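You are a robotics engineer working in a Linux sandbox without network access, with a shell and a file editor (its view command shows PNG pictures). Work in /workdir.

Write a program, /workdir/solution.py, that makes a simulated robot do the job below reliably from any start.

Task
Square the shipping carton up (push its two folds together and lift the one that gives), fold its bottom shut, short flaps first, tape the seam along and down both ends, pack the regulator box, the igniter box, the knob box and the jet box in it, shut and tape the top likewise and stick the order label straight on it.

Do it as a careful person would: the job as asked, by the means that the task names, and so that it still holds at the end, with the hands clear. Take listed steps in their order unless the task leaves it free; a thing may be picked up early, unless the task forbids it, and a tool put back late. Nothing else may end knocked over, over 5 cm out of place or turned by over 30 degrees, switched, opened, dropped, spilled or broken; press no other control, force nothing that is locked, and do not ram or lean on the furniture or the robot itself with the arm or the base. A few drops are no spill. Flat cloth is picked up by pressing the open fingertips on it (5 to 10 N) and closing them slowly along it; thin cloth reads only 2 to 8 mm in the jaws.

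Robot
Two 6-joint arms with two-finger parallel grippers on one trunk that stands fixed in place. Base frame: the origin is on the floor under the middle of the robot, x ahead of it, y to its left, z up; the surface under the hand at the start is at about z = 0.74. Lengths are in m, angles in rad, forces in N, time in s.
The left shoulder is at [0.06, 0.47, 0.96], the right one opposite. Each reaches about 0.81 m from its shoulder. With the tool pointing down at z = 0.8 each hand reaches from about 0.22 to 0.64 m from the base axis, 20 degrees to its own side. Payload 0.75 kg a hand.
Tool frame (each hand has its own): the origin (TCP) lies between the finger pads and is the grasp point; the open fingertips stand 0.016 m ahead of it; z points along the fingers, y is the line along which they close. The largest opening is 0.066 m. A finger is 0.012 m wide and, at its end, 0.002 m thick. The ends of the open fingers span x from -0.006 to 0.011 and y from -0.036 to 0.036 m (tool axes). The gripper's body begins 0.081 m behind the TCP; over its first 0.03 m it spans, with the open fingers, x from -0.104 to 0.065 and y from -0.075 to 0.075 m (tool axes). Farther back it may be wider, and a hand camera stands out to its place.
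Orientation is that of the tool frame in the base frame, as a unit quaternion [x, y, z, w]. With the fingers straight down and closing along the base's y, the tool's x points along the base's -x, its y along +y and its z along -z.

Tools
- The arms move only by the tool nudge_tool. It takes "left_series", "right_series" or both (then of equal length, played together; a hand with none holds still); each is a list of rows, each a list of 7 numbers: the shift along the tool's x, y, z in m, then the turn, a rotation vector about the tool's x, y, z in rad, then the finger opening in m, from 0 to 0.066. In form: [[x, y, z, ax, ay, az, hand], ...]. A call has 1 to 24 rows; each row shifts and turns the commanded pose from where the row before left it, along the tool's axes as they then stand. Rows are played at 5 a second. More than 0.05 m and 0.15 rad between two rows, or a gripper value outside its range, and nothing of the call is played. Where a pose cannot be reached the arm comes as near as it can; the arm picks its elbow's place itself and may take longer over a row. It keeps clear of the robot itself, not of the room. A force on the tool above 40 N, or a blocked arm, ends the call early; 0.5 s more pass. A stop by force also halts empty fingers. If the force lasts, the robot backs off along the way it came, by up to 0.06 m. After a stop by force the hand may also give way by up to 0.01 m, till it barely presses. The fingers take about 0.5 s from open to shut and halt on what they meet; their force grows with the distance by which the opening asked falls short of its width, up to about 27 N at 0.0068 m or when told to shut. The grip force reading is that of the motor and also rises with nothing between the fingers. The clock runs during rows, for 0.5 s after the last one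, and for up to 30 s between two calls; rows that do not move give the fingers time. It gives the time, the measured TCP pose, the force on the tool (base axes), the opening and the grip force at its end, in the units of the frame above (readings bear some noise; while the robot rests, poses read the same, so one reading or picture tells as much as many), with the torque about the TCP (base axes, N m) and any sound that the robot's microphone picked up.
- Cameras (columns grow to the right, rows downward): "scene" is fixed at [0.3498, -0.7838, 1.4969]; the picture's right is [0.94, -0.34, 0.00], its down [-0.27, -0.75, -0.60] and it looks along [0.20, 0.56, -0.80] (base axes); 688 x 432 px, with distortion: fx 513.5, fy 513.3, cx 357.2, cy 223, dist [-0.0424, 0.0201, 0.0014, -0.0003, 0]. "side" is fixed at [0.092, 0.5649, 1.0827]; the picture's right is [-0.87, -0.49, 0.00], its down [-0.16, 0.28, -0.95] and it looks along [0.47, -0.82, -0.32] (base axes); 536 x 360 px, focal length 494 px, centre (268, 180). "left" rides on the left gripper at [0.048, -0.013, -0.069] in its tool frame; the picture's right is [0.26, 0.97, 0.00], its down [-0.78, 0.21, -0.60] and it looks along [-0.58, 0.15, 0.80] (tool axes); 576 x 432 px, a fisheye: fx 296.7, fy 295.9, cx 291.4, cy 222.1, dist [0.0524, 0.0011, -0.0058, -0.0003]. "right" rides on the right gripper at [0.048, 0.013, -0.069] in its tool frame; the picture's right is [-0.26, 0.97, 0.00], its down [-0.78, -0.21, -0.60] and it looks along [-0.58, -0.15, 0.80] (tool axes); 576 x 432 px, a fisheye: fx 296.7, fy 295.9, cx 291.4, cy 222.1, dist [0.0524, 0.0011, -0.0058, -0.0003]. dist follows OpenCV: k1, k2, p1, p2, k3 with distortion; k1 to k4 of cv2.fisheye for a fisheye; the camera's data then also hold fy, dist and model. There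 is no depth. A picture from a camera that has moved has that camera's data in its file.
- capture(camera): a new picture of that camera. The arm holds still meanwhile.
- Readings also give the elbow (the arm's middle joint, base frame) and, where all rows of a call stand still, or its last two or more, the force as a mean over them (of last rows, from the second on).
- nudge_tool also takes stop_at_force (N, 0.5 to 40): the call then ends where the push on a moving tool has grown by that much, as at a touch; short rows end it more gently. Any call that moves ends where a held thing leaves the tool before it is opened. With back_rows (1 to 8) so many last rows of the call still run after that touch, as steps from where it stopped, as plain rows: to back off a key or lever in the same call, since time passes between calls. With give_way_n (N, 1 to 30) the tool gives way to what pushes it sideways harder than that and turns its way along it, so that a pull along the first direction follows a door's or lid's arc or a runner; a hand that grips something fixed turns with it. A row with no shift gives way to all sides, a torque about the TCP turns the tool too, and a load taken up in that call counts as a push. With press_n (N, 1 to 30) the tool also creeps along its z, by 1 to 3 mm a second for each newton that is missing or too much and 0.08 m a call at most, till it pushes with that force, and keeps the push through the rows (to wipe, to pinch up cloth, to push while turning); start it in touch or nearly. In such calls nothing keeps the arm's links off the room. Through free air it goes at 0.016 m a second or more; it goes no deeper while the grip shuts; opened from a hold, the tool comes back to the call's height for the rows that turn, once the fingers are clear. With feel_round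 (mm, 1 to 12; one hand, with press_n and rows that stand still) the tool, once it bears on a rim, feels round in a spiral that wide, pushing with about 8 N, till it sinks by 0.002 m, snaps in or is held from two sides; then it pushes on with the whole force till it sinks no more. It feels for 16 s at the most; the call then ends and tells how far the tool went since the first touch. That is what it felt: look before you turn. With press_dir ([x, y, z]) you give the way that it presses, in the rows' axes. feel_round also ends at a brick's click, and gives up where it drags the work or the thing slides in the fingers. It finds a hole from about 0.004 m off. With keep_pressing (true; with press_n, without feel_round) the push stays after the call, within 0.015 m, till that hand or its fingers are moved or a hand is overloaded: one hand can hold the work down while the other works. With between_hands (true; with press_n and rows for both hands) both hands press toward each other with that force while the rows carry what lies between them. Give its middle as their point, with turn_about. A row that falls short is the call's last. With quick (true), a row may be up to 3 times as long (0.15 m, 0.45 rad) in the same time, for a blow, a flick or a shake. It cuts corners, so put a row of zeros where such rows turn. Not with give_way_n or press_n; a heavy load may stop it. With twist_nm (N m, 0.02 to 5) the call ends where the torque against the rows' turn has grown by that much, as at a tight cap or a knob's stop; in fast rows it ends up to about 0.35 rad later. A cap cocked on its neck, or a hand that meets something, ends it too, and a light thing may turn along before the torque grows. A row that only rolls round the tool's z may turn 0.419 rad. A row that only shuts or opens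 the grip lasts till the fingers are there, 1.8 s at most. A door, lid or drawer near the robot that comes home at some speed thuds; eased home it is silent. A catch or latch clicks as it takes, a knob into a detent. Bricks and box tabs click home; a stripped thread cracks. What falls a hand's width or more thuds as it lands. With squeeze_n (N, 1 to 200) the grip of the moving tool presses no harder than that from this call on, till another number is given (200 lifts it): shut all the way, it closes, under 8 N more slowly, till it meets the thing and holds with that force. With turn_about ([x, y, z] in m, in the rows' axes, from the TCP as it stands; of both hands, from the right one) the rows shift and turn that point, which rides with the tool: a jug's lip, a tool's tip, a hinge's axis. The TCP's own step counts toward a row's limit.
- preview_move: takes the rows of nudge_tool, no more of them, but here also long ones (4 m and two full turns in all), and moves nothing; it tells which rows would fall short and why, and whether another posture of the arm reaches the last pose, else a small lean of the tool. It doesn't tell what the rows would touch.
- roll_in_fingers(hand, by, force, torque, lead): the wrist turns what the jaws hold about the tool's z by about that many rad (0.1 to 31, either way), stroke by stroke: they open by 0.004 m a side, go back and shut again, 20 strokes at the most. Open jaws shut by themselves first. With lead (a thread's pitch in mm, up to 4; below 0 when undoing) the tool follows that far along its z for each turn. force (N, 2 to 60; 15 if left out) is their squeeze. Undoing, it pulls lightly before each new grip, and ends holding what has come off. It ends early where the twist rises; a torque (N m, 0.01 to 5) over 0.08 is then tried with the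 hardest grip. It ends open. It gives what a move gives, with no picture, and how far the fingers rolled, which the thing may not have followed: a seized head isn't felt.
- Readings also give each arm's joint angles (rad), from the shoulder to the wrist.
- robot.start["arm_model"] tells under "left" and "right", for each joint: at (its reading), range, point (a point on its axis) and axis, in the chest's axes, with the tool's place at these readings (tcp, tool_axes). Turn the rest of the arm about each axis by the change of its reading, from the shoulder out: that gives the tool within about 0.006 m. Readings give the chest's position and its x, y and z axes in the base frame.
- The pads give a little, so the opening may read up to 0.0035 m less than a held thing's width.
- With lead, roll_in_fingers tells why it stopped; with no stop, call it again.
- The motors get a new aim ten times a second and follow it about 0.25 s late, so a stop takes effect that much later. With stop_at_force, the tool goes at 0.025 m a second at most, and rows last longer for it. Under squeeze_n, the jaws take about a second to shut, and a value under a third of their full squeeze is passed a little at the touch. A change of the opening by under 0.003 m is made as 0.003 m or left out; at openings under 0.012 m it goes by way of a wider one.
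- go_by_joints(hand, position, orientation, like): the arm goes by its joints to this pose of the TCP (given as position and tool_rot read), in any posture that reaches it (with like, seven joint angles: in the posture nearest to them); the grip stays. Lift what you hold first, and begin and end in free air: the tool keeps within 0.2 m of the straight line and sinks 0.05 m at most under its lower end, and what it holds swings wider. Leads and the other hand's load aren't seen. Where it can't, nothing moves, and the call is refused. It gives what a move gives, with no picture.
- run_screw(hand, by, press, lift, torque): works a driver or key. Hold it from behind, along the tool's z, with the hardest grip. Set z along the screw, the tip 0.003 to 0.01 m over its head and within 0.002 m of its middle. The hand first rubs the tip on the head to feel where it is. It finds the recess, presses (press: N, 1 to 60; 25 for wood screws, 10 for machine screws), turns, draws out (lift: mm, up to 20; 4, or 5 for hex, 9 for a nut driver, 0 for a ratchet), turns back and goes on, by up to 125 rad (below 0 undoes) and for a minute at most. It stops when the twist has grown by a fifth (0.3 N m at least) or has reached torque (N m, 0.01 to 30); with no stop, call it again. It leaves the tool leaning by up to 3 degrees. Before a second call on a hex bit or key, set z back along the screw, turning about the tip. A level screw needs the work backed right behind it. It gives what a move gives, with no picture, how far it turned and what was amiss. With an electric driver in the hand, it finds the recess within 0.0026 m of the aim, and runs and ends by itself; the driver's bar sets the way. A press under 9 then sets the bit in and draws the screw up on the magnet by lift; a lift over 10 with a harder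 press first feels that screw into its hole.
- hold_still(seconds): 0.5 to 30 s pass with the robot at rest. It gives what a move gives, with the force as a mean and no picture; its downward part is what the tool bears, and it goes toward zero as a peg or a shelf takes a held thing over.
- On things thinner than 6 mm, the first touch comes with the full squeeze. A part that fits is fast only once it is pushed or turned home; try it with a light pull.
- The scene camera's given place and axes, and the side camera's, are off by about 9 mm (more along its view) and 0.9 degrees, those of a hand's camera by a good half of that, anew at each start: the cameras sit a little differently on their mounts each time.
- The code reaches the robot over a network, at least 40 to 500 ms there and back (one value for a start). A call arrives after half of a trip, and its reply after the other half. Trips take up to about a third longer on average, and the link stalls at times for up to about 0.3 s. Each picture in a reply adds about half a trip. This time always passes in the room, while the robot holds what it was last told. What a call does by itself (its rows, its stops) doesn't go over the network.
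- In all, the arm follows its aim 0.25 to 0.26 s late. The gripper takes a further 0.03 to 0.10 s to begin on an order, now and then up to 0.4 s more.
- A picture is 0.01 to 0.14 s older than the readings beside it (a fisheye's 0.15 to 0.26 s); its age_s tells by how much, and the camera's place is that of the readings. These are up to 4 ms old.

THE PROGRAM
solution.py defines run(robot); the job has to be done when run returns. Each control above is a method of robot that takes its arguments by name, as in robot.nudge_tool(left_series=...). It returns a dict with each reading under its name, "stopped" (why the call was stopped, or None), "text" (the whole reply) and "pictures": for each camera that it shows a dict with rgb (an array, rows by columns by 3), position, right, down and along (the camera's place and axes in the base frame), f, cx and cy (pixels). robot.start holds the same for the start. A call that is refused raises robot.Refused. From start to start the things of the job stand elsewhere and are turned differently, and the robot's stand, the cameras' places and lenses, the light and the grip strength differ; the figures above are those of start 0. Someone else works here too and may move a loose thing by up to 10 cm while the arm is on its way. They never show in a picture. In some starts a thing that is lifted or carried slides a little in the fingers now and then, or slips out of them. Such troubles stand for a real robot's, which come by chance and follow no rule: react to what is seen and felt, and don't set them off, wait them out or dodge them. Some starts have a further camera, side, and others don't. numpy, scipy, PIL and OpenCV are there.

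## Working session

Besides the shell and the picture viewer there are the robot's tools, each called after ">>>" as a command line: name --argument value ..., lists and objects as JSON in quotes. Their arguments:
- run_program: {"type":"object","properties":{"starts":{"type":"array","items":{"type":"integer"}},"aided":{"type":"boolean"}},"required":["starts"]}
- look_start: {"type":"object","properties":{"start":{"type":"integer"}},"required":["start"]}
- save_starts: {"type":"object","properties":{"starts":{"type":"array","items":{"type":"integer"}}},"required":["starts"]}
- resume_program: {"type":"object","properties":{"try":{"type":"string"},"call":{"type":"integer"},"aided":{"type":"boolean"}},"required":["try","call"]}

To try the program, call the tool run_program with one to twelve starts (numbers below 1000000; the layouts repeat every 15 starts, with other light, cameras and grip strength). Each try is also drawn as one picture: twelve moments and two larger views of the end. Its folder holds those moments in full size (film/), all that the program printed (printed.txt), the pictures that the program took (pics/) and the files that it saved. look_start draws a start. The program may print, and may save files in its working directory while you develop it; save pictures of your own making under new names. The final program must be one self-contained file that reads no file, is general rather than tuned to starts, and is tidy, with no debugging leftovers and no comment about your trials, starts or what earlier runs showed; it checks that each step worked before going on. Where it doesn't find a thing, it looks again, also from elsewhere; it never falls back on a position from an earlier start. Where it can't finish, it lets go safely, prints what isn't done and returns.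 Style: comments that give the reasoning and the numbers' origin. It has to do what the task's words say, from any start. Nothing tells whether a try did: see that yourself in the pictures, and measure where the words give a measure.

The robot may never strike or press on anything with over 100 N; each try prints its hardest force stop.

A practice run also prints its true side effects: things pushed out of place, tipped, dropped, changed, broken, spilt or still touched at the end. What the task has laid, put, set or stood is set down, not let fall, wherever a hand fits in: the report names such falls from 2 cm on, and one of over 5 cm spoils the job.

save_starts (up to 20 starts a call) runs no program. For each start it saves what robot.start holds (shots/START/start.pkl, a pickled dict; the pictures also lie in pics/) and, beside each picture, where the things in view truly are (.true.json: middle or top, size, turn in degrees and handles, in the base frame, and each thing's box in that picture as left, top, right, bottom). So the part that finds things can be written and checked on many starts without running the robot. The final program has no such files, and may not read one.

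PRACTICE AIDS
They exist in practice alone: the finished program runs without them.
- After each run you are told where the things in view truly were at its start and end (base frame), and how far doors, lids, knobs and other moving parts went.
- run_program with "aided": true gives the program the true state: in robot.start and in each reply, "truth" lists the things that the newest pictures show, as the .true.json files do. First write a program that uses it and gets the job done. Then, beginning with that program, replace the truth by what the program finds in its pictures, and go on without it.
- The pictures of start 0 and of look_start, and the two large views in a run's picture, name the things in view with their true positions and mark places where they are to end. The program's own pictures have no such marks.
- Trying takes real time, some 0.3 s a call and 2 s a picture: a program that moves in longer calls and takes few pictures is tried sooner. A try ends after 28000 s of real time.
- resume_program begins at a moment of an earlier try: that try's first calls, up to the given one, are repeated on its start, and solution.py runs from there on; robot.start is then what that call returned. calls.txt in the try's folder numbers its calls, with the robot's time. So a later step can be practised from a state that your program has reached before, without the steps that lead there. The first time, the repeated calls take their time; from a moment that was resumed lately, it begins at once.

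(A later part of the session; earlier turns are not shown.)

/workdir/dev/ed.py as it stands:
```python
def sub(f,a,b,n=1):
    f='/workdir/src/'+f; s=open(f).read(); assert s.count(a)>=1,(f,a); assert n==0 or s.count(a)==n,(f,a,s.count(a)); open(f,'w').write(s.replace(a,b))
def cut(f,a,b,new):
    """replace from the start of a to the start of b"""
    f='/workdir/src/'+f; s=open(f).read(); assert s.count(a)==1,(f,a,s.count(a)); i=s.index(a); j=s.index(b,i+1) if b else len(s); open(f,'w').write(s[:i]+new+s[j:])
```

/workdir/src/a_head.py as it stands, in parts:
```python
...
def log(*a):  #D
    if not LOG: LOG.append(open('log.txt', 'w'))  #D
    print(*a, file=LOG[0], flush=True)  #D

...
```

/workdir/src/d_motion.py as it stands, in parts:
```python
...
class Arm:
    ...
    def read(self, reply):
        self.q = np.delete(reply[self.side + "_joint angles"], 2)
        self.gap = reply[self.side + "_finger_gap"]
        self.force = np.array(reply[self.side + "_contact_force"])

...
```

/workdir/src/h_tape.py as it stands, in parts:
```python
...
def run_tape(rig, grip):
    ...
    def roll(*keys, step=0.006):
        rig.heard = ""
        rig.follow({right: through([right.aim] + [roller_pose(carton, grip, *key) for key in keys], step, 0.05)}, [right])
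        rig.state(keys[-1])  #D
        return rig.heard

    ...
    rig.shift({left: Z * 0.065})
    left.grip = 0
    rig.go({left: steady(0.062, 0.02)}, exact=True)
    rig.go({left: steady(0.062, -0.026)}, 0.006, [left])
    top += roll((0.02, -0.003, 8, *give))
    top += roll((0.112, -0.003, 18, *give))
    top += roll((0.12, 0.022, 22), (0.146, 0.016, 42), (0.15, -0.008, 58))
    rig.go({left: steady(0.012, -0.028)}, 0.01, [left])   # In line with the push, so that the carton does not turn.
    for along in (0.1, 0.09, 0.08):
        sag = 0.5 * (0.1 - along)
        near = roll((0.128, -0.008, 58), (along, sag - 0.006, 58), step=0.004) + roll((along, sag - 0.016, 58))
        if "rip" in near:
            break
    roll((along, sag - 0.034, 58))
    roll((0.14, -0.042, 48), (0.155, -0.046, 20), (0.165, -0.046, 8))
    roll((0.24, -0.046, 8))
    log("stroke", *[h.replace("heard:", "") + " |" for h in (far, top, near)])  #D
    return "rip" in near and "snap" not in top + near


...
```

```bash
cd /workdir; RUN=100_start13 dev/lg "." 200 | awk '/^STEP 16/,/^AGAIN/' | awk '/^SAVED gun/,/^stroke/' | grep -v travel | cut -c1-175; cat dev/gs.py
```

```text
SAVED gun 100_start13 call 503
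1195 l [0.376 -0.075 0.861] miss [8 -7 30] [-2 -2 0] F [-4 4 17] g 65.8
1196 r [0.43 -0.523 1.054] miss [2 -2 -4] [0 1 0] F [1 0 -9] g 21.9
1201 r [0.533 -0.204 1.057] miss [-5 1 -1] [-2 -1 0] F [-8 -4 -5] g 21.9
1202 r [0.538 -0.204 1.058] miss [0 0 0] [0 0 0] F [-8 -3 -6] g 21.9
shot 73 left [1.11 0.72 1.28 -0.42 0.53 0.78]
 roller 10 -1 seam -1 tilt 3.9 0.94 48 0.23
 >> [0.448, -0.027, 0.792] -39.0 90 btf=90 fbf=90 ftf=90 lbf=90 ltf=90 lw=88 rtf=90
 gun roller [-113 6 45] believed [-110 11 44] lean -15 tilt 3.9 yaw 1.0 twist [0 0 -1] F [-8 -2 -5]
1205 r [0.54 -0.203 1.06] miss [2 0 0] [1 0 0] F [-9 -4 -6] g 21.9
shot 74 left [1.11 0.72 1.28 -0.42 0.53 0.78]
 roller 2 0 seam -1 tilt 1.1 0.96 48 0.23
 >> [0.448, -0.027, 0.792] -39.0 90 btf=90 fbf=90 ftf=90 lbf=90 ltf=90 lw=88 rtf=90
 gun roller [-111 -1 47] believed [-110 6 46] lean -15 tilt 1.0 yaw 0.7 twist [0 -1 -1] F [-7 -3 -6]
1209 r [0.588 -0.242 1.031] miss [0 0 -1] [0 0 0] F [-10 -2 -6] g 21.9
 >> (-0.15, 0.03, -22) [0.448, -0.027, 0.792] -39.0 90 btf=90 fbf=90 ftf=90 lbf=90 ltf=90 lw=88 rtf=90
 gun roller [-152 -10 30] believed [-150 -2 29] lean -23 tilt -1.1 yaw -0.3 twist [0 -1 -1] F [-10 -2 -6]
1211 r [0.598 -0.246 0.954] miss [2 2 -2] [0 0 0] F [0 1 -2] g 21.9
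1212 r [0.596 -0.248 0.954] miss [0 1 -2] [0 1 0] F [10 2 -6] g 21.9
 heard: rip
1215 r [0.566 -0.229 0.968] miss [6 -9 3] [-1 -2 0] F [14 -1 -4] g 23.2
 >> (-0.104, -0.029599999999999994, -26) [0.448, -0.027, 0.792] -39.0 90 btf=90 fbf=90 ftf=90 lbf=90 ltf=90 lw=88 rtf=90
 gun roller [-139 -9 -41] believed [-121 -2 -31] lean -19 tilt 0.1 yaw 0.5 twist [0 0 5] F [14 -1 -4]
 heard: rip, rip
1218 r [0.562 -0.228 1.012] miss [4 -9 6] [-1 -2 0] F [2 -3 -6] g 23.7
 >> (-0.10099999999999999, 0.012400000000000007, -26) [0.448, -0.027, 0.792] -39.0 90 btf=90 fbf=90 ftf=90 lbf=90 ltf=90 lw=88 rtf=90
 gun roller [-135 -9 2] believed [-115 -4 15] lean -18 tilt 0.9 yaw 0.2 twist [0 0 6] F [2 -3 -6]
1226 r [0.526 -0.19 1.036] miss [1 -3 18] [2 -1 -2] F [4 0 9] g 22.2
 >> (-0.107, -0.003, -8, -0.004, 2.5) [0.448, -0.027, 0.792] -39.0 90 btf=90 fbf=90 ftf=90 lbf=90 ltf=90 lw=88 rtf=90
 gun roller [-102 -3 11] believed [-107 1 15] lean -12 tilt 0.0 yaw 2.1 twist [0 1 -3] F [4 0 9]
 heard: rip, rip, rip
1230 r [0.457 -0.134 1.045] miss [0 -3 19] [1 -2 -1] F [7 4 6] g 22.2
 >> (-0.05, -0.003, 2, -0.004, 2.5) [0.448, -0.027, 0.792] -39.0 90 btf=90 fbf=90 ftf=90 lbf=90 ltf=90 lw=88 rtf=90
 gun roller [-47 -2 11] believed [-54 1 16] lean -1 tilt -0.2 yaw 1.7 twist [0 0 -3] F [7 4 6]
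1232 l [0.374 -0.067 0.897] miss [5 2 2] [0 0 0] F [0 1 -4] g 65.9
1235 l [0.43 -0.028 0.876] miss [1 0 -1] [0 0 0] F [-8 6 0] g 0.0
1238 l [0.432 -0.034 0.859] miss [3 -6 28] [-2 -1 1] F [2 -2 15] g 0.0
 heard: rip, rip
1242 r [0.385 -0.078 1.049] miss [-2 -4 22] [2 -2 0] F [3 2 4] g 22.1
 >> (0.02, -0.003, 8, -0.004, 2.5) [0.448, -0.027, 0.792] -39.0 90 btf=90 fbf=90 ftf=90 lbf=90 ltf=90 lw=88 rbf=90 rtf=90
 gun roller [26 -2 11] believed [17 0 18] lean 6 tilt -0.3 yaw 1.3 twist [1 -1 -3] F [3 2 4]
 heard: rip, rip, rip
1248 r [0.294 0.002 1.044] miss [4 -2 18] [0 -4 1] F [0 -7 6] g 22.1
 >> (0.112, -0.003, 18, -0.004, 2.5) [0.448, -0.027, 0.792] -39.0 90 btf=90 fbf=90 ftf=90 lbf=90 ltf=90 lw=88 rbf=90 rtf=90
 gun roller [96 -5 11] believed [98 4 16] lean 22 tilt -3.0 yaw -0.1 twist [0 -3 1] F [0 -7 6]
1257 r [0.172 0.095 0.96] miss [2 -1 -3] [0 -1 -1] F [2 -11 -3] g 21.9
 >> (0.15, -0.008, 58) [0.448, -0.027, 0.792] -39.0 90 btf=90 fbf=90 ftf=90 lbf=90 ltf=90 lw=88 rbf=90 rtf=90
 gun roller [143 0 -14] believed [146 0 -9] lean 59 tilt 0.9 yaw 0.8 twist [1 0 0] F [2 -11 -3]
1259 l [0.404 -0.076 0.859] miss [5 -8 31] [-3 -1 1] F [-5 4 15] g 0.0
 heard: snap, rip, snap
1263 r [0.198 0.068 0.961] miss [-11 4 -4] [2 0 0] F [-7 14 -5] g 25.4
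 >> (0.1, -0.006, 58) [0.448, -0.027, 0.792] -39.0 90 bbf=90 btf=90 fbf=90 ftf=90 ltf=90 rtf=90 rw=88
 gun roller [138 -5 -44] believed [114 0 -13] lean 45 tilt 5.4 yaw 7.4 twist [8 -4 -11] F [-7 14 -5]
1264 r [0.198 0.068 0.957] miss [-11 3 1] [2 0 0] F [-7 6 0] g 25.4
 >> (0.1, -0.016, 58) [0.448, -0.027, 0.792] -39.0 90 bbf=90 btf=90 fbf=90 ftf=90 ltf=90 rtf=90 rw=88
 gun roller [136 -6 -48] believed [114 0 -18] lean 46 tilt 5.4 yaw 7.8 twist [8 -4 -11] F [-7 6 0]
1266 r [0.198 0.068 0.939] miss [-11 3 1] [2 0 0] F [-8 6 0] g 25.4
 >> (0.1, -0.034, 58) [0.448, -0.027, 0.792] -39.0 90 bbf=90 btf=90 fbf=90 ftf=90 ltf=90 rtf=90 rw=88
 gun roller [136 -6 -66] believed [113 0 -35] lean 46 tilt 5.4 yaw 7.8 twist [8 -5 -11] F [-8 6 0]
1272 r [0.269 0.013 0.988] miss [-3 0 3] [0 -1 0] F [0 8 -2] g 23.8
 >> (0.165, -0.046, 8) [0.448, -0.027, 0.792] -39.0 90 bbf=90 btf=90 fbf=90 ftf=90 ltf=90 rtf=90 rw=88
 gun roller [190 4 -52] believed [164 0 -43] lean 1 tilt 2.5 yaw 0.9 twist [2 2 -8] F [0 8 -2]
1276 r [0.214 0.057 0.983] miss [1 -4 -2] [-1 -1 0] F [1 -10 -5] g 22.4
 >> (0.24, -0.046, 8) [0.448, -0.027, 0.792] -39.0 90 bbf=90 btf=90 fbf=90 ftf=90 ltf=90 rtf=90 rw=88
 gun roller [245 14 -59] believed [232 -2 -48] lean 6 tilt 5.8 yaw -0.3 twist [1 6 -4] F [1 -10 -5]
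stroke rip, rip | rip, rip, rip rip, rip rip, rip, rip | snap, rip, snap |
from scipy.optimize import least_squares  #D
def gshow(rig, tag=''):  #D
    T = rig.truth; g = rig.now.get('red tape gun')
    if not g or 'left wall' not in T: return log('   gun unseen', tag)
    GG = getattr(rig,'held',None) or GUN_GRIP; R0 = rig.right.pose[1] @ GG[1].T; c = np.array(g['centre']); hv = np.array(g['handles'][0]) - c
    def res(w):
        M = rot(w) @ R0; return np.r_[(M @ [-0.0932, -0.0181, 0] - hv) * 1000, (np.degrees(np.arccos(M[2, 2])) - g['tilt']) * 2, (M[:, 1] - R0[:, 1]) * 30]
    M = rot(least_squares(res, np.zeros(3)).x) @ R0
    a, b = np.array(T['left wall']['centre']), np.array(T['right wall']['centre']); t = unit(level(a - b)); ca = rig.things['carton']
    t = t * np.sign(t @ ca.t); P = c + M @ ROLLER - level((a + b) / 2, ca.at()[2]); v = -left_of(t)
    P2 = rig.right.pose[0] + R0 @ (ROLLER - GG[0]) - ca.at()
    log('   gun', tag, 'roller', (np.array([P @ t, P @ v, P[2]]) * 1000).round(), 'believed', (np.array([P2 @ ca.t, P2 @ ca.v, P2[2]]) * 1000).round(), 'lean', round(np.degrees(np.arctan2(-M[:, 0] @ t, -M[2, 0]))), 'tilt', round(-np.degrees(M[2,2]),1), 'yaw', round(np.degrees(M[:,2] @ t),1), 'twist', np.degrees(rotvec(R0.T @ M)).round(), 'F', rig.right.force.round())
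_state = Rig.state
def state2(s, tag=''):
    _state(s, tag)
    if s.right.grip == 0 and s.right.gap > 0.012: gshow(s)
Rig.state = state2
```

```bash
cd /workdir; for d in runs/099_* runs/100_*; do grep -a -A1 -E ">> \((0.112|0.15|0.1, -0.006|0.1, -0.016|0.1, -0.034)" $d/log.txt | grep -a "gun  roller" | sed -E 's/ +/ /g; s/\. / /g; s/\.\]/]/g; s/\[ /[/g' | awk -v d=$(basename $d) '{gsub(/believed \[[^]]*\]/,""); gsub(/gun roller|lean|tilt|yaw|twist/,""); gsub(/F \[[^]]*\]/,""); printf "%s%s", (NR%5==1? "\n" d:" |"), (NR%5==4?"":$0)}' ; done | sed -E 's/ +/ /g'
```

```text
099_start0 [106 2 12] 19 -1.0 0.4 [0 0 -1] | [150 2 -10] 58 0.0 -0.2 [-0 1 -0] | [136 -3 -31] 48 0.9 2.3 [1 -2 -8] | | [135 -4 -57] 48 1.8 3.9 [3 -2 -8] 
099_start0 [103 6 10] 19 -0.8 -1.0 [-1 1 -1] | [145 5 -9] 57 0.1 -0.3 [-1 1 -1] | [135 4 -31] 46 3.7 4.0 [4 -1 -10] | | [136 2 -57] 46 3.6 5.4 [5 -2 -10] 
099_start13 [108 -1 11] 20 -1.0 -0.7 [0 -1 -1] | [152 -5 -12] 59 0.9 1.0 [1 -1 -0] | [136 -3 -35] 48 2.7 3.3 [4 -3 -9] | | [136 -4 -60] 47 3.6 4.8 [5 -4 -9] 
099_start14 [105 7 11] 20 -0.1 0.3 [1 0 -0] | [150 5 -11] 58 1.0 0.9 [0 -0 -0] | [135 1 -31] 49 0.9 2.1 [1 -2 -8] | | [135 -0 -55] 48 1.8 3.6 [3 -3 -8] 
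099_start14 [106 2 10] 19 -0.1 -0.0 [1 1 -1] | [149 -3 -10] 58 1.0 0.8 [1 0 -0] | [137 -7 -31] 48 1.8 2.4 [2 -2 -8] | | [136 -9 -56] 47 1.8 3.8 [3 -3 -9] 
099_start7 [105 -1 11] 20 -1.1 -0.4 [1 -0 -1] | [151 -1 -13] 58 0.9 0.7 [1 -0 -1] | [136 -1 -24] 51 1.9 1.8 [2 -1 -5] | | [136 -0 -53] 51 1.9 2.3 [2 -2 -6] 
099_start7 [106 5 10] 19 -0.1 -0.0 [1 1 -1] | [149 3 -10] 58 0.9 0.8 [1 0 -1] | [136 3 -25] 49 1.9 0.3 [1 -0 -8] | | [136 1 -53] 48 1.9 1.6 [2 -1 -8] 
100_start1 [112 -3 12] 19 -1.0 -0.9 [0 0 -0] | [161 -4 -8] 58 0.0 -0.8 [-0 -0 -0] | [137 -5 -26] 50 0.9 -0.5 [1 -0 -7] | | [137 -3 -53] 50 1.9 -0.2 [1 -0 -7] 
100_start1 [104 3 10] 20 -0.9 -1.1 [-1 1 -0] | [149 0 -8] 59 0.0 -0.0 [-1 0 -0] | [137 3 -31] 48 5.5 3.5 [6 -1 -9] | | [136 2 -58] 48 5.5 4.0 [6 -1 -9] 
100_start10 [104 -1 11] 21 -0.9 -1.3 [-1 -0 0] | [153 -3 -12] 59 0.0 0.6 [-0 -0 0] | [135 -7 -32] 50 0.9 2.2 [2 -2 -6] | | [136 -5 -57] 50 0.9 2.4 [1 -2 -6] 
100_start10 [104 6 10] 19 -0.9 -0.4 [-0 0 -1] | [149 2 -12] 58 0.0 0.6 [-0 0 -0] | [135 3 -30] 49 1.0 -0.8 [-0 0 -6] | | [135 5 -56] 48 2.8 1.0 [2 -0 -8] 
100_start11 [108 8 12] 18 -1.1 2.1 [0 -1 -1] | [154 8 -9] 57 -0.0 3.6 [0 -1 -2] | [134 7 -24] 49 1.0 2.6 [1 -1 -7] | | [135 9 -52] 48 1.9 4.0 [2 -2 -8] 
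100_start12 [108 3 12] 20 -0.9 -1.0 [-1 0 -0] | [157 1 -12] 58 0.0 0.5 [-0 -0 -0] | [135 -1 -27] 51 0.9 1.3 [1 -1 -6] | | [134 -0 -52] 51 1.9 2.2 [2 -2 -6] 
100_start12 [107 3 11] 19 -1.9 -0.5 [-1 -1 -0] | [151 1 -10] 58 0.0 1.6 [-0 -1 -0] | [136 -1 -27] 49 0.9 2.2 [1 -2 -7] | | [137 -5 -56] 48 0.8 4.5 [3 -4 -8] 
100_start13 [108 3 11] 19 -1.1 -0.1 [1 -1 -0] | [156 -1 -13] 58 -0.1 1.3 [1 -1 -0] | [136 -2 -35] 49 1.8 2.8 [3 -2 -8] | | [135 -0 -59] 49 1.8 2.8 [3 -2 -8] 
100_start13 [96 -5 11] 22 -3.0 -0.1 [0 -3 1] | [143 -0 -14] 59 0.9 0.8 [1 -0 -0] | [138 -5 -44] 45 5.4 7.4 [8 -4 -11] | | [136 -6 -66] 46 5.4 7.8 [8 -5 -11] 
100_start13 [106 5 10] 19 -1.1 -0.1 [0 0 -1] | [152 8 -12] 58 1.0 -0.3 [0 1 -1] | [135 3 -34] 48 3.6 4.0 [5 -2 -9] | | [137 6 -61] 46 4.6 4.6 [6 -2 -10] 
100_start2 [106 6 12] 20 -1.0 -0.2 [-0 -0 0] | [155 5 -12] 58 0.1 -0.2 [-1 1 -0] | [137 5 -27] 52 0.9 1.4 [1 -1 -5] | | [136 4 -50] 52 1.0 1.9 [1 -1 -5] 
100_start3 [107 2 11] 21 -0.9 -0.6 [-0 -1 -0] | [152 1 -13] 59 0.0 1.0 [-0 -1 0] | [135 -2 -28] 51 0.9 1.9 [1 -3 -5] | | [136 -1 -55] 50 1.8 3.3 [2 -3 -7] 
100_start3 [105 -3 11] 20 -2.9 -0.4 [-1 -2 0] | [151 -5 -12] 58 -1.0 2.4 [-0 -3 -0] | [136 -11 -32] 49 -0.1 4.8 [2 -5 -7] | | [137 -14 -57] 48 -0.2 6.6 [3 -7 -8] 
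100_start5 [117 -0 12] 19 -0.0 0.2 [0 1 -1] | [162 -2 -13] 57 1.0 -0.2 [-0 1 -1] | [136 -2 -23] 52 1.9 0.3 [1 -0 -5] | | [137 -3 -52] 50 1.9 1.6 [1 -1 -7] 
100_start5 [108 6 11] 20 -1.1 0.5 [0 0 -0] | [153 6 -12] 58 0.0 -0.2 [-0 1 -1] | [137 3 -29] 49 1.0 0.6 [0 -0 -7] | | [136 1 -56] 49 1.8 3.0 [2 -2 -7] 
100_start6 [114 -1 12] 18 -2.0 1.1 [0 -1 -1] | [158 1 -7] 57 0.0 1.9 [-0 -2 -1] | [136 0 -24] 50 0.9 3.0 [2 -2 -7] | | [134 1 -49] 49 0.9 3.1 [1 -2 -7] 
100_start9 [103 2 11] 21 -0.9 -1.2 [-1 0 0] | [150 -2 -12] 59 0.0 0.0 [-0 -0 1] | [136 -5 -31] 50 0.9 1.7 [1 -2 -7] | | [136 -5 -59] 49 1.8 2.6 [3 -2 -7] 
```

```bash
cd /workdir; cat > /tmp/g.py <<'EOF'
import glob,re
for d in sorted(glob.glob('runs/099_*')+glob.glob('runs/100_*')):
    L=open(d+'/log.txt',errors='ignore').read().split('\n'); out=''
    for i,l in enumerate(L):
        m=re.search(r'>> \((-0.15, 0.03|-0.104|-0.094|-0.084|0.15, -0.008|0.1, -0.006|0.09, |0.08, )',l)
        if m and 'gun  roller' in L[i+1]:
            h=next(k for k in L[i-1::-1] if re.match(r'\d+ r ',k)); g=re.search(r' g ([\d.]+)',h)[1]
            a=re.findall(r'\[([^]]*)\]',L[i+1]); n=lambda s:[int(float(x)) for x in s.split()]
            if m[1].startswith('-0.15'): out+='\n'+d[5:]+' '
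            out+=f"| {m[1][:6]} g{g} t{n(a[0])[0]} b{n(a[1])[0]} z{n(a[0])[2]} tw{n(a[2])[2]} "
    print(out,end='')
EOF
python3 /tmp/g.py
```

```text
099_start0 | -0.15, g21.8 t-149 b-149 z36 tw0 | -0.104 g22.7 t-133 b-121 z-41 tw4 | 0.15,  g21.8 t150 b151 z-10 tw0 | 0.1, - g23.8 t136 b118 z-31 tw-8 
099_start0 | -0.15, g21.8 t-159 b-150 z32 tw0 | -0.104 g22.3 t-138 b-122 z-35 tw3 | 0.15,  g21.8 t145 b148 z-9 tw-1 | 0.1, - g24.5 t135 b117 z-31 tw-10 
099_start13 | -0.15, g21.9 t-150 b-154 z29 tw-1 | -0.104 g23.4 t-133 b-121 z-42 tw5 | 0.15,  g21.9 t152 b150 z-12 tw0 | 0.1, - g24.2 t136 b114 z-35 tw-9 
099_start14 | -0.15, g21.7 t-149 b-151 z29 tw0 | -0.104 g22.3 t-133 b-125 z-41 tw4 | 0.15,  g21.7 t150 b152 z-11 tw0 | 0.1, - g23.2 t135 b121 z-31 tw-8 
099_start14 | -0.15, g21.7 t-157 b-152 z37 tw1 | -0.104 g22.3 t-137 b-122 z-38 tw4 | 0.15,  g21.7 t149 b148 z-10 tw0 | 0.1, - g23.6 t137 b117 z-31 tw-8 
099_start7 | -0.15, g21.7 t-148 b-151 z29 tw-1 | -0.104 g22.3 t-134 b-127 z-39 tw3 | 0.15,  g21.7 t151 b152 z-13 tw-1 | 0.1, - g22.6 t136 b119 z-24 tw-5 
099_start7 | -0.15, g21.7 t-156 b-151 z32 tw-1 | -0.104 g22.3 t-140 b-125 z-36 tw3 | 0.15,  g21.7 t149 b150 z-10 tw-1 | 0.1, - g23.2 t136 b121 z-25 tw-8 
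100_start1 | -0.15, g22.0 t-150 b-150 z35 tw0 | -0.104 g23.2 t-133 b-118 z-43 tw5 | 0.15,  g22.0 t161 b155 z-8 tw0 | 0.1, - g23.4 t137 b117 z-26 tw-7 
100_start1 | -0.15, g22.0 t-153 b-150 z32 tw0 | -0.104 g23.0 t-135 b-118 z-36 tw5 | 0.15,  g22.0 t149 b146 z-8 tw0 | 0.1, - g24.7 t137 b116 z-31 tw-9 
100_start10 | -0.15, g21.8 t-149 b-151 z31 tw0 | -0.104 g22.6 t-132 b-123 z-44 tw4 | 0.15,  g21.8 t153 b154 z-12 tw0 | 0.1, - g23.1 t135 b120 z-32 tw-6 
100_start10 | -0.15, g21.6 t-155 b-154 z37 tw0 | -0.104 g22.4 t-138 b-126 z-42 tw4 | 0.15,  g21.6 t149 b146 z-12 tw0 | 0.1, - g23.4 t135 b119 z-30 tw-6 
100_start11 | -0.15, g21.8 t-147 b-152 z28 tw-1 | -0.104 g22.6 t-134 b-126 z-40 tw4 | 0.15,  g21.8 t154 b150 z-9 tw-2 | 0.1, - g22.9 t134 b119 z-24 tw-7 
100_start12 | -0.15, g21.8 t-151 b-151 z33 tw0 | -0.104 g22.3 t-135 b-127 z-42 tw3 | 0.15,  g21.8 t157 b152 z-12 tw0 | 0.1, - g23.0 t135 b118 z-27 tw-6 
100_start12 | -0.15, g21.8 t-154 b-150 z35 tw0 | -0.104 g22.4 t-139 b-125 z-40 tw3 | 0.15,  g21.8 t151 b147 z-10 tw0 | 0.1, - g23.1 t136 b117 z-27 tw-7 
100_start13 | -0.15, g21.9 t-146 b-147 z33 tw-1 | -0.104 g23.5 t-132 b-118 z-44 tw5 | 0.15,  g21.9 t156 b152 z-13 tw0 | 0.1, - g23.8 t136 b114 z-35 tw-8 
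100_start13 | -0.15, g21.9 t-152 b-150 z30 tw-1 | -0.104 g23.2 t-139 b-121 z-41 tw5 | 0.15,  g21.9 t143 b146 z-14 tw0 | 0.1, - g25.4 t138 b114 z-44 tw-11 
100_start13 | -0.15, g21.9 t-153 b-150 z36 tw-1 | -0.104 g23.0 t-139 b-120 z-41 tw5 | 0.15,  g21.9 t152 b148 z-12 tw-1 | 0.1, - g24.5 t135 b112 z-34 tw-9 
100_start2 | -0.15, g21.8 t-153 b-150 z38 tw0 | -0.104 g22.0 t-135 b-124 z-39 tw3 | 0.15,  g21.8 t155 b152 z-12 tw0 | 0.1, - g22.7 t137 b116 z-27 tw-5 
100_start3 | -0.15, g21.8 t-147 b-151 z30 tw0 | -0.104 g22.1 t-135 b-126 z-40 tw4 | 0.15,  g21.8 t152 b151 z-13 tw0 | 0.1, - g23.0 t135 b119 z-28 tw-5 
100_start3 | -0.15, g21.8 t-151 b-148 z33 tw1 | -0.104 g22.1 t-138 b-126 z-40 tw4 | 0.15,  g21.8 t151 b146 z-12 tw0 | 0.1, - g23.4 t136 b116 z-32 tw-7 
100_start5 | -0.15, g21.8 t-151 b-153 z36 tw0 | -0.104 g22.2 t-133 b-125 z-34 tw3 | 0.15,  g21.9 t162 b153 z-13 tw-1 | 0.1, - g22.7 t136 b118 z-23 tw-5 
100_start5 | -0.15, g21.8 t-153 b-149 z35 tw0 | -0.104 g22.2 t-137 b-124 z-37 tw3 | 0.15,  g21.8 t153 b150 z-12 tw-1 | 0.1, - g23.4 t137 b117 z-29 tw-7 
100_start6 | -0.15, g21.8 t-148 b-151 z30 tw0 | -0.104 g23.0 t-132 b-122 z-39 tw5 | 0.15,  g21.8 t158 b152 z-7 tw-1 | 0.1, - g23.0 t136 b117 z-24 tw-7 
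100_start9 | -0.15, g21.8 t-151 b-149 z31 tw0 | -0.104 g22.3 t-135 b-125 z-40 tw3 | 0.15,  g21.8 t150 b152 z-12 tw1 | 0.1, - g23.2 t136 b119 z-31 tw-7 
```

```bash
cd /workdir; cat > /tmp/p.py <<'EOF'
exec(open('/workdir/dev/ed.py').read())
f='h_tape.py'
cut(f,'    for along in (0.1, 0.09, 0.08):','    roll((0.14, -0.042, 48)','''    # Pressed on the wall, the gun turns in the jaws and forces them open: by 3 mm, and its blade would cut too soon.
    near, gap = "", right.gap
    for along in np.arange(0.114, 0.08, -0.006):
        near += roll((along, -0.006, 58), step=0.004)
        if right.gap > gap + 0.0007:
            break
    near += roll((along, -0.016, 58))
    tail = roll((along, -0.036, 58))
''')
sub(f,'for h in (far, top, near)])','for h in (far, top, near, tail)], round(along, 3), round(right.gap - gap, 4))')
sub(f,'return "rip" in near and','return "rip" in near + tail and')
EOF
python3 /tmp/p.py; dev/cfg None 99 dev/all.py; python3 -c "import solution"
```

```text
(no output)
```

>>> run_program --starts '[2,15,16,17,18,19,21,22,23,24,25,26]' --aided true

```text
start 2: the program ran to its end; ended at 1438 s after 671 calls; force stops 0; side effects: none; picture: runs/103_start2/film.png
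truly, at the start (base frame, m): regulator box middle [0.328, 0.07, 0.759], turned 77.0 degrees; shipping carton inside top [0.409, -0.184, 0.828], turned -90.0 degrees; igniter box middle [0.388, 0.163, 0.755], turned 3.0 degrees; knob box middle [0.499, -0.021, 0.759], turned -141.0 degrees; jet box middle [0.477, 0.196, 0.753], turned -156.0 degrees; order label middle [0.574, 0.092, 0.815], turned -90.0 degrees; shipping carton left bottom flap middle [0.364, -0.148, 0.749], turned to 0.0 degrees (shut 90.0, open 0.0); shipping carton front bottom flap middle [0.36, -0.184, 0.742], turned to 0.0 degrees (shut 90.0, open 0.0); shipping carton left wall middle [0.454, -0.148, 0.749], turned to 2.0 degrees (shut 90.0, open 0.0); shipping carton back bottom flap middle [0.36, -0.353, 0.752], turned to 0.0 degrees (shut 90.0, open 0.0); shipping carton back wall middle [0.454, -0.353, 0.752], turned to 178.0 degrees (shut 90.0, open 0.0); shipping carton right bottom flap middle [0.364, -0.389, 0.745], turned to -0.0 degrees (shut 90.0, open 0.0); shipping carton left top flap middle [0.544, -0.148, 0.749], turned to 0.0 degrees (shut 90.0, open 0.0); shipping carton front top flap middle [0.548, -0.184, 0.742], turned to 0.0 degrees (shut 90.0, open 0.0); shipping carton right wall middle [0.454, -0.389, 0.745], turned to 2.0 degrees (shut 90.0, open 0.0); shipping carton back top flap middle [0.548, -0.353, 0.752], turned to 0.0 degrees (shut 90.0, open 0.0)
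truly, at the end (base frame, m): shipping carton middle [0.466, -0.001, 0.792], turned -43.0 degrees; regulator box middle [0.459, -0.107, 0.766], turned -132.0 degrees; shipping carton inside top [0.407, -0.065, 0.748], turned -43.0 degrees; igniter box middle [0.456, -0.106, 0.8], turned -133.0 degrees; knob box middle [0.4, -0.058, 0.764], turned -133.0 degrees; jet box middle [0.403, -0.061, 0.796], turned -43.0 degrees; order label middle [0.438, -0.031, 0.845], turned -134.0 degrees; rack post middle [0.489, 0.443, 0.806], turned -90.0 degrees; rack post middle [0.489, 0.393, 0.806], turned -90.0 degrees; brass thumb nut middle [0.36, 0.443, 0.761], turned -90.0 degrees; brass thumb nut middle [0.416, 0.443, 0.761], turned -90.0 degrees; brass thumb nut middle [0.304, 0.443, 0.761], turned -90.0 degrees; short burner tube middle [0.39, 0.514, 0.749], turned -89.0 degrees
truly, parts that move: shipping carton left bottom flap turns from 90 (shut) to 0 (open) degrees: 0 at the start, 0 to 159.7 on the way, 89.7 at the end; shipping carton front bottom flap turns from 90 (shut) to 0 (open) degrees: 0 at the start, -2.6 to 90.3 on the way, 90 at the end; shipping carton left wall turns from 90 (shut) to 0 (open) degrees: 2 at the start, 2 to 135 on the way, 87.9 at the end; shipping carton back bottom flap turns from 90 (shut) to 0 (open) degrees: 0 at the start, -0.8 to 90.3 on the way, 90 at the end; shipping carton back wall turns from 90 (shut) to 0 (open) degrees: 178 at the start, 45 to 178 on the way, 92.1 at the end; shipping carton right bottom flap turns from 90 (shut) to 0 (open) degrees: -0 at the start, -0 to 157.6 on the way, 89.7 at the end; shipping carton left top flap turns from 90 (shut) to 0 (open) degrees: 0 at the start, 0 to 155.5 on the way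, 90 at the end; shipping carton front top flap turns from 90 (shut) to 0 (open) degrees: 0 at the start, -54.3 to 90.3 on the way, 90.3 at the end
Mishap in 'square the carton': stopped in row 7 (right hand): the arm was blocked (hand on something outside); the commanded pose is now the measured one
again: square the carton

start 15: the program ran to its end; ended at 1116 s after 505 calls; force stops 0; side effects: none; picture: runs/103_start15/film.png
truly, at the start (base frame, m): shipping carton middle [0.57, -0.259, 0.742], turned -93.0 degrees; regulator box middle [0.443, 0.027, 0.759], turned 161.0 degrees; shipping carton inside top [0.526, -0.256, 0.828], turned -93.0 degrees; igniter box middle [0.352, 0.095, 0.755], turned -6.0 degrees; knob box middle [0.566, -0.071, 0.759], turned -98.0 degrees; jet box middle [0.452, 0.194, 0.753], turned 140.0 degrees; order label middle [0.542, 0.068, 0.815], turned -92.0 degrees; shipping carton front bottom flap middle [0.476, -0.254, 0.742], turned to 0.0 degrees (shut 90.0, open 0.0); shipping carton left bottom flap middle [0.482, -0.219, 0.749], turned to 0.0 degrees (shut 90.0, open 0.0); shipping carton back bottom flap middle [0.467, -0.423, 0.752], turned to 0.0 degrees (shut 90.0, open 0.0); shipping carton right bottom flap middle [0.469, -0.459, 0.745], turned to -0.0 degrees (shut 90.0, open 0.0); shipping carton left wall middle [0.572, -0.224, 0.749], turned to 2.0 degrees (shut 90.0, open 0.0); shipping carton back wall middle [0.561, -0.428, 0.752], turned to 178.0 degrees (shut 90.0, open 0.0); shipping carton right wall middle [0.559, -0.464, 0.745], turned to 2.0 degrees (shut 90.0, open 0.0); shipping carton left top flap middle [0.662, -0.229, 0.749], turned to 0.0 degrees (shut 90.0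, open 0.0); shipping carton front top flap middle [0.664, -0.264, 0.742], turned to 0.0 degrees (shut 90.0, open 0.0)
truly, at the end (base frame, m): shipping carton middle [0.361, -0.135, 0.876], turned -36.0 degrees; regulator box middle [0.536, 0.197, 0.759], turned 150.0 degrees; shipping carton inside top [0.412, -0.065, 0.921], turned -36.0 degrees; igniter box middle [0.356, 0.18, 0.755], turned -180.0 degrees; knob box middle [0.628, 0.187, 0.759], turned -150.0 degrees; jet box middle [0.452, 0.194, 0.753], turned 140.0 degrees; order label middle [0.542, 0.068, 0.815], turned -92.0 degrees; rack post middle [0.539, 0.393, 0.806], turned -90.0 degrees; brass thumb nut middle [0.354, 0.393, 0.761], turned -90.0 degrees
truly, parts that move: shipping carton front bottom flap turns from 90 (shut) to 0 (open) degrees: 0 at the start, -1.9 to 90.3 on the way, 53.4 at the end; shipping carton left bottom flap turns from 90 (shut) to 0 (open) degrees: 0 at the start, 0 to 155 on the way, 88.9 at the end; shipping carton back bottom flap turns from 90 (shut) to 0 (open) degrees: 0 at the start, -2.1 to 90.3 on the way, 53.4 at the end; shipping carton right bottom flap turns from 90 (shut) to 0 (open) degrees: -0 at the start, -0 to 165.2 on the way, 89.9 at the end; shipping carton left wall turns from 90 (shut) to 0 (open) degrees: 2 at the start, 2 to 135 on the way, 87.8 at the end; shipping carton back wall turns from 90 (shut) to 0 (open) degrees: 178 at the start, 45 to 178 on the way, 92.2 at the end; shipping carton right wall turns from 90 (shut) to 0 (open) degrees: 2 at the start, 2 to 135 on the way, 87.8 at the end; shipping carton left top flap turns from 90 (shut) to 0 (open) degrees: 0 at the start, 0 to 0 on the way, -0 at the end
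Mishap in 'shut and tape the bottom': stopped in row 6 (right hand): the held thing left the tool; the commanded pose is now the measured one
again: shut and tape the bottom
Mishap in 'shut and tape the bottom': the tape gun is not to be seen
again: shut and tape the bottom
Mishap in 'shut and tape the bottom': the tape gun is not to be seen
again: shut and tape the bottom
Mishap in 'shut and tape the bottom': the tape gun is not to be seen
again: shut and tape the bottom
Mishap in 'shut and tape the bottom': the tape gun is not to be seen
again: shut and tape the bottom
Gave up: it did not work in 5 attempts. Not done: shut and tape the bottom; turn the carton over; place it for packing; open its top wide; pack the regulator box; pack the igniter box; pack the knob box; pack the jet box; place it for taping again; fold the short top flaps; shut and tape the top; stick the label on

start 16: the program ran to its end; ended at 1727 s after 653 calls; force stops 0; side effects: none; picture: runs/103_start16/film.png
truly, at the start (base frame, m): shipping carton middle [0.404, -0.049, 0.742], turned -91.0 degrees; regulator box middle [0.357, 0.283, 0.759], turned -21.0 degrees; shipping carton inside top [0.36, -0.048, 0.828], turned -91.0 degrees; igniter box middle [0.485, 0.325, 0.755], turned 178.0 degrees; knob box middle [0.428, 0.171, 0.759], turned 69.0 degrees; jet box middle [0.328, 0.143, 0.753], turned 31.0 degrees; order label middle [0.567, 0.304, 0.815], turned -99.0 degrees; shipping carton left bottom flap middle [0.315, -0.011, 0.749], turned to 0.0 degrees (shut 90.0, open 0.0); shipping carton front bottom flap middle [0.311, -0.046, 0.742], turned to 0.0 degrees (shut 90.0, open 0.0); rack post middle [0.489, 0.543, 0.806], turned -90.0 degrees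; shipping carton left wall middle [0.405, -0.013, 0.749], turned to 2.0 degrees (shut 90.0, open 0.0); shipping carton back bottom flap middle [0.307, -0.216, 0.752], turned to 0.0 degrees (shut 90.0, open 0.0); label feeder middle [0.592, 0.3, 0.777], turned -99.0 degrees; rack post middle [0.489, 0.593, 0.806], turned -90.0 degrees; shipping carton back wall middle [0.4, -0.218, 0.752], turned to 178.0 degrees (shut 90.0, open 0.0); shipping carton right bottom flap middle [0.31, -0.251, 0.745], turned to -0.0 degrees (shut 90.0, open 0.0)
truly, at the end (base frame, m): shipping carton middle [0.467, 0.003, 0.792], turned -43.0 degrees; regulator box middle [0.459, -0.104, 0.766], turned 48.0 degrees; shipping carton inside top [0.408, -0.061, 0.748], turned -43.0 degrees; igniter box middle [0.457, -0.104, 0.8], turned -134.0 degrees; knob box middle [0.406, -0.056, 0.764], turned -132.0 degrees; jet box middle [0.405, -0.056, 0.796], turned 139.0 degrees; order label middle [0.439, -0.028, 0.845], turned -134.0 degrees; rack post middle [0.489, 0.543, 0.806], turned -90.0 degrees; rack post middle [0.489, 0.593, 0.806], turned -90.0 degrees; brass thumb nut middle [0.36, 0.593, 0.761], turned -90.0 degrees; brass thumb nut middle [0.416, 0.593, 0.761], turned -90.0 degrees; brass thumb nut middle [0.304, 0.593, 0.761], turned -90.0 degrees
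truly, parts that move: shipping carton left bottom flap turns from 90 (shut) to 0 (open) degrees: 0 at the start, 0 to 160.4 on the way, 89.7 at the end; shipping carton front bottom flap turns from 90 (shut) to 0 (open) degrees: 0 at the start, -2.6 to 90.3 on the way, 90 at the end; shipping carton left wall turns from 90 (shut) to 0 (open) degrees: 2 at the start, 2 to 135 on the way, 87.9 at the end; shipping carton back bottom flap turns from 90 (shut) to 0 (open) degrees: 0 at the start, -1.7 to 90.4 on the way, 90 at the end; shipping carton back wall turns from 90 (shut) to 0 (open) degrees: 178 at the start, 45 to 178 on the way, 92.1 at the end; shipping carton right bottom flap turns from 90 (shut) to 0 (open) degrees: -0 at the start, -0 to 160 on the way, 89.7 at the end; shipping carton left top flap turns from 90 (shut) to 0 (open) degrees: 0 at the start, 0 to 157.8 on the way, 90 at the end; shipping carton front top flap turns from 90 (shut) to 0 (open) degrees: 0 at the start, -53.2 to 90.3 on the way, 90.3 at the end
Mishap in 'make room': the igniter box sits askew in the fingers
again: make room

start 17: the program ran to its end; ended at 1392 s after 632 calls; force stops 0; side effects: none; picture: runs/103_start17/film.png
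truly, at the start (base frame, m): shipping carton middle [0.454, -0.184, 0.742], turned -90.0 degrees; regulator box middle [0.328, 0.07, 0.759], turned 77.0 degrees; shipping carton inside top [0.409, -0.184, 0.828], turned -90.0 degrees; igniter box middle [0.388, 0.163, 0.755], turned 3.0 degrees; knob box middle [0.499, -0.021, 0.759], turned -141.0 degrees; jet box middle [0.477, 0.196, 0.753], turned -156.0 degrees; order label middle [0.574, 0.092, 0.815], turned -90.0 degrees; shipping carton left bottom flap middle [0.364, -0.148, 0.749], turned to 0.0 degrees (shut 90.0, open 0.0); shipping carton front bottom flap middle [0.36, -0.184, 0.742], turned to 0.0 degrees (shut 90.0, open 0.0); shipping carton left wall middle [0.454, -0.148, 0.749], turned to 2.0 degrees (shut 90.0, open 0.0); shipping carton back bottom flap middle [0.36, -0.353, 0.752], turned to 0.0 degrees (shut 90.0, open 0.0); shipping carton back wall middle [0.454, -0.353, 0.752], turned to 178.0 degrees (shut 90.0, open 0.0); shipping carton left top flap middle [0.544, -0.148, 0.749], turned to 0.0 degrees (shut 90.0, open 0.0); shipping carton front top flap middle [0.548, -0.184, 0.742], turned to 0.0 degrees (shut 90.0, open 0.0); shipping carton right bottom flap middle [0.364, -0.389, 0.745], turned to -0.0 degrees (shut 90.0, open 0.0); label feeder middle [0.6, 0.091, 0.777], turned -90.0 degrees
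truly, at the end (base frame, m): shipping carton middle [0.46, -0.005, 0.792], turned -43.0 degrees; regulator box middle [0.449, -0.108, 0.766], turned -133.0 degrees; shipping carton inside top [0.401, -0.069, 0.748], turned -43.0 degrees; igniter box middle [0.449, -0.111, 0.8], turned -133.0 degrees; knob box middle [0.392, -0.061, 0.764], turned -134.0 degrees; jet box middle [0.399, -0.063, 0.796], turned -42.0 degrees; order label middle [0.432, -0.034, 0.845], turned -134.0 degrees; rack post middle [0.489, 0.393, 0.806], turned -90.0 degrees; brass thumb nut middle [0.304, 0.443, 0.761], turned -90.0 degrees
truly, parts that move: shipping carton left bottom flap turns from 90 (shut) to 0 (open) degrees: 0 at the start, 0 to 157.5 on the way, 89.7 at the end; shipping carton front bottom flap turns from 90 (shut) to 0 (open) degrees: 0 at the start, -2.6 to 90.4 on the way, 90 at the end; shipping carton left wall turns from 90 (shut) to 0 (open) degrees: 2 at the start, 2 to 135 on the way, 87.9 at the end; shipping carton back bottom flap turns from 90 (shut) to 0 (open) degrees: 0 at the start, -2.9 to 90.4 on the way, 90 at the end; shipping carton back wall turns from 90 (shut) to 0 (open) degrees: 178 at the start, 45 to 178 on the way, 92.1 at the end; shipping carton left top flap turns from 90 (shut) to 0 (open) degrees: 0 at the start, 0 to 161.6 on the way, 92.2 at the end; shipping carton front top flap turns from 90 (shut) to 0 (open) degrees: 0 at the start, -55.1 to 90.3 on the way, 90.3 at the end; shipping carton right bottom flap turns from 90 (shut) to 0 (open) degrees: -0 at the start, -0 to 161.6 on the way, 89.7 at the end

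start 18: the program ran to its end; ended at 1433 s after 672 calls; force stops 0; side effects: none; picture: runs/103_start18/film.png
truly, at the start (base frame, m): shipping carton middle [0.454, -0.134, 0.742], turned -90.0 degrees; regulator box middle [0.306, 0.097, 0.759], turned -164.0 degrees; shipping carton inside top [0.409, -0.134, 0.828], turned -90.0 degrees; igniter box middle [0.399, 0.242, 0.755], turned -28.0 degrees; knob box middle [0.455, 0.037, 0.759], turned 141.0 degrees; jet box middle [0.523, 0.246, 0.753], turned -146.0 degrees; order label middle [0.574, 0.142, 0.815], turned -90.0 degrees; shipping carton left bottom flap middle [0.364, -0.098, 0.749], turned to 0.0 degrees (shut 90.0, open 0.0); shipping carton front bottom flap middle [0.36, -0.134, 0.742], turned to 0.0 degrees (shut 90.0, open 0.0); shipping carton left wall middle [0.454, -0.098, 0.749], turned to 2.0 degrees (shut 90.0, open 0.0); shipping carton back bottom flap middle [0.36, -0.303, 0.752], turned to 0.0 degrees (shut 90.0, open 0.0); shipping carton left top flap middle [0.544, -0.098, 0.749], turned to 0.0 degrees (shut 90.0, open 0.0); shipping carton back wall middle [0.454, -0.303, 0.752], turned to 178.0 degrees (shut 90.0, open 0.0); shipping carton front top flap middle [0.548, -0.134, 0.742], turned to 0.0 degrees (shut 90.0, open 0.0); shipping carton right bottom flap middle [0.364, -0.339, 0.745], turned to -0.0 degrees (shut 90.0, open 0.0); label feeder middle [0.6, 0.141, 0.777], turned -90.0 degrees
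truly, at the end (base frame, m): shipping carton middle [0.448, -0.008, 0.792], turned -40.0 degrees; regulator box middle [0.445, -0.117, 0.766], turned 51.0 degrees; shipping carton inside top [0.393, -0.075, 0.748], turned -40.0 degrees; igniter box middle [0.443, -0.117, 0.8], turned 50.0 degrees; knob box middle [0.384, -0.07, 0.764], turned -129.0 degrees; jet box middle [0.388, -0.072, 0.796], turned 141.0 degrees; order label middle [0.42, -0.043, 0.845], turned -129.0 degrees; rack post middle [0.489, 0.493, 0.806], turned -90.0 degrees; rack post middle [0.489, 0.443, 0.806], turned -90.0 degrees; brass thumb nut middle [0.36, 0.493, 0.761], turned -90.0 degrees; brass thumb nut middle [0.416, 0.493, 0.761], turned -90.0 degrees; brass thumb nut middle [0.304, 0.493, 0.761], turned -90.0 degrees; short burner tube middle [0.39, 0.564, 0.749], turned -89.0 degrees; parts board middle [0.399, 0.469, 0.753], turned -90.0 degrees
truly, parts that move: shipping carton left bottom flap turns from 90 (shut) to 0 (open) degrees: 0 at the start, 0 to 155.2 on the way, 89.7 at the end; shipping carton front bottom flap turns from 90 (shut) to 0 (open) degrees: 0 at the start, -2.5 to 90.3 on the way, 90 at the end; shipping carton left wall turns from 90 (shut) to 0 (open) degrees: 2 at the start, 2 to 135 on the way, 88 at the end; shipping carton back bottom flap turns from 90 (shut) to 0 (open) degrees: 0 at the start, -1.4 to 90.4 on the way, 90 at the end; shipping carton left top flap turns from 90 (shut) to 0 (open) degrees: 0 at the start, 0 to 156.9 on the way, 90 at the end; shipping carton back wall turns from 90 (shut) to 0 (open) degrees: 178 at the start, 45 to 178 on the way, 92 at the end; shipping carton front top flap turns from 90 (shut) to 0 (open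) degrees: 0 at the start, -52.1 to 90.3 on the way, 90.3 at the end; shipping carton right bottom flap turns from 90 (shut) to 0 (open) degrees: -0 at the start, -0 to 165.2 on the way, 89.7 at the end
Mishap in 'pack the igniter box': stopped in row 7 (left hand): the held thing left the tool; the commanded pose is now the measured one
again: pack the igniter box

start 19: the program ran to its end; ended at 1250 s after 582 calls; force stops 0; side effects: none; picture: runs/103_start19/film.png
truly, at the start (base frame, m): regulator box middle [0.425, 0.059, 0.759], turned 41.0 degrees; shipping carton inside top [0.459, -0.134, 0.828], turned -90.0 degrees; igniter box middle [0.354, 0.223, 0.755], turned -17.0 degrees; knob box middle [0.532, 0.149, 0.759], turned 177.0 degrees; jet box middle [0.513, 0.256, 0.753], turned 31.0 degrees; order label middle [0.624, 0.142, 0.815], turned -90.0 degrees; shipping carton left bottom flap middle [0.414, -0.098, 0.749], turned to 0.0 degrees (shut 90.0, open 0.0); shipping carton front bottom flap middle [0.41, -0.134, 0.742], turned to 0.0 degrees (shut 90.0, open 0.0); shipping carton left wall middle [0.504, -0.098, 0.749], turned to 2.0 degrees (shut 90.0, open 0.0); shipping carton back bottom flap middle [0.41, -0.303, 0.752], turned to 0.0 degrees (shut 90.0, open 0.0); shipping carton right bottom flap middle [0.414, -0.339, 0.745], turned to -0.0 degrees (shut 90.0, open 0.0); shipping carton back wall middle [0.504, -0.303, 0.752], turned to 178.0 degrees (shut 90.0, open 0.0); shipping carton left top flap middle [0.594, -0.098, 0.749], turned to 0.0 degrees (shut 90.0, open 0.0); shipping carton front top flap middle [0.598, -0.134, 0.742], turned to 0.0 degrees (shut 90.0, open 0.0); shipping carton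 right wall middle [0.504, -0.339, 0.745], turned to 2.0 degrees (shut 90.0, open 0.0); shipping carton back top flap middle [0.598, -0.303, 0.752], turned to 0.0 degrees (shut 90.0, open 0.0)
truly, at the end (base frame, m): shipping carton middle [0.447, -0.008, 0.792], turned -42.0 degrees; regulator box middle [0.439, -0.115, 0.766], turned -132.0 degrees; shipping carton inside top [0.389, -0.073, 0.748], turned -42.0 degrees; igniter box middle [0.439, -0.118, 0.8], turned 47.0 degrees; knob box middle [0.384, -0.066, 0.764], turned 137.0 degrees; jet box middle [0.388, -0.07, 0.796], turned -43.0 degrees; order label middle [0.421, -0.036, 0.845], turned -131.0 degrees; rack post middle [0.539, 0.493, 0.806], turned -90.0 degrees; brass thumb nut middle [0.354, 0.493, 0.761], turned -90.0 degrees; rack post middle [0.539, 0.443, 0.806], turned -90.0 degrees; brass thumb nut middle [0.41, 0.493, 0.761], turned -90.0 degrees; brass thumb nut middle [0.466, 0.493, 0.761], turned -90.0 degrees
truly, parts that move: shipping carton left bottom flap turns from 90 (shut) to 0 (open) degrees: 0 at the start, 0 to 159.2 on the way, 89.7 at the end; shipping carton front bottom flap turns from 90 (shut) to 0 (open) degrees: 0 at the start, -1.9 to 90.3 on the way, 90 at the end; shipping carton left wall turns from 90 (shut) to 0 (open) degrees: 2 at the start, 2 to 135 on the way, 88.5 at the end; shipping carton back bottom flap turns from 90 (shut) to 0 (open) degrees: 0 at the start, -2.3 to 90.3 on the way, 90 at the end; shipping carton right bottom flap turns from 90 (shut) to 0 (open) degrees: -0 at the start, -0 to 158.7 on the way, 89.7 at the end; shipping carton back wall turns from 90 (shut) to 0 (open) degrees: 178 at the start, 45 to 178 on the way, 91.5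 at the end; shipping carton left top flap turns from 90 (shut) to 0 (open) degrees: 0 at the start, 0 to 160.5 on the way, 90 at the end; shipping carton front top flap turns from 90 (shut) to 0 (open) degrees: 0 at the start, -52.8 to 90.3 on the way, 90.3 at the end

start 21: the program ran to its end; ended at 1377 s after 619 calls; force stops 0; side effects: none; picture: runs/103_start21/film.png
truly, at the start (base frame, m): shipping carton middle [0.428, -0.135, 0.742], turned -68.0 degrees; regulator box middle [0.438, 0.262, 0.759], turned -101.0 degrees; shipping carton inside top [0.387, -0.152, 0.828], turned -68.0 degrees; igniter box middle [0.347, 0.1, 0.755], turned 65.0 degrees; knob box middle [0.448, 0.065, 0.759], turned -110.0 degrees; jet box middle [0.336, 0.271, 0.753], turned -14.0 degrees; order label middle [0.603, 0.1, 0.815], turned -96.0 degrees; shipping carton left bottom flap middle [0.331, -0.137, 0.749], turned to 0.0 degrees (shut 90.0, open 0.0); shipping carton front bottom flap middle [0.341, -0.171, 0.742], turned to 0.0 degrees (shut 90.0, open 0.0); shipping carton left wall middle [0.415, -0.103, 0.749], turned to 2.0 degrees (shut 90.0, open 0.0); shipping carton left top flap middle [0.498, -0.069, 0.749], turned to 0.0 degrees (shut 90.0, open 0.0); label feeder middle [0.629, 0.097, 0.777], turned -96.0 degrees; shipping carton front top flap middle [0.515, -0.1, 0.742], turned to 0.0 degrees (shut 90.0, open 0.0); rack post middle [0.489, 0.443, 0.806], turned -90.0 degrees; shipping carton back bottom flap middle [0.405, -0.328, 0.752], turned to 0.0 degrees (shut 90.0, open 0.0); parts board middle [0.399, 0.469, 0.753], turned -90.0 degrees
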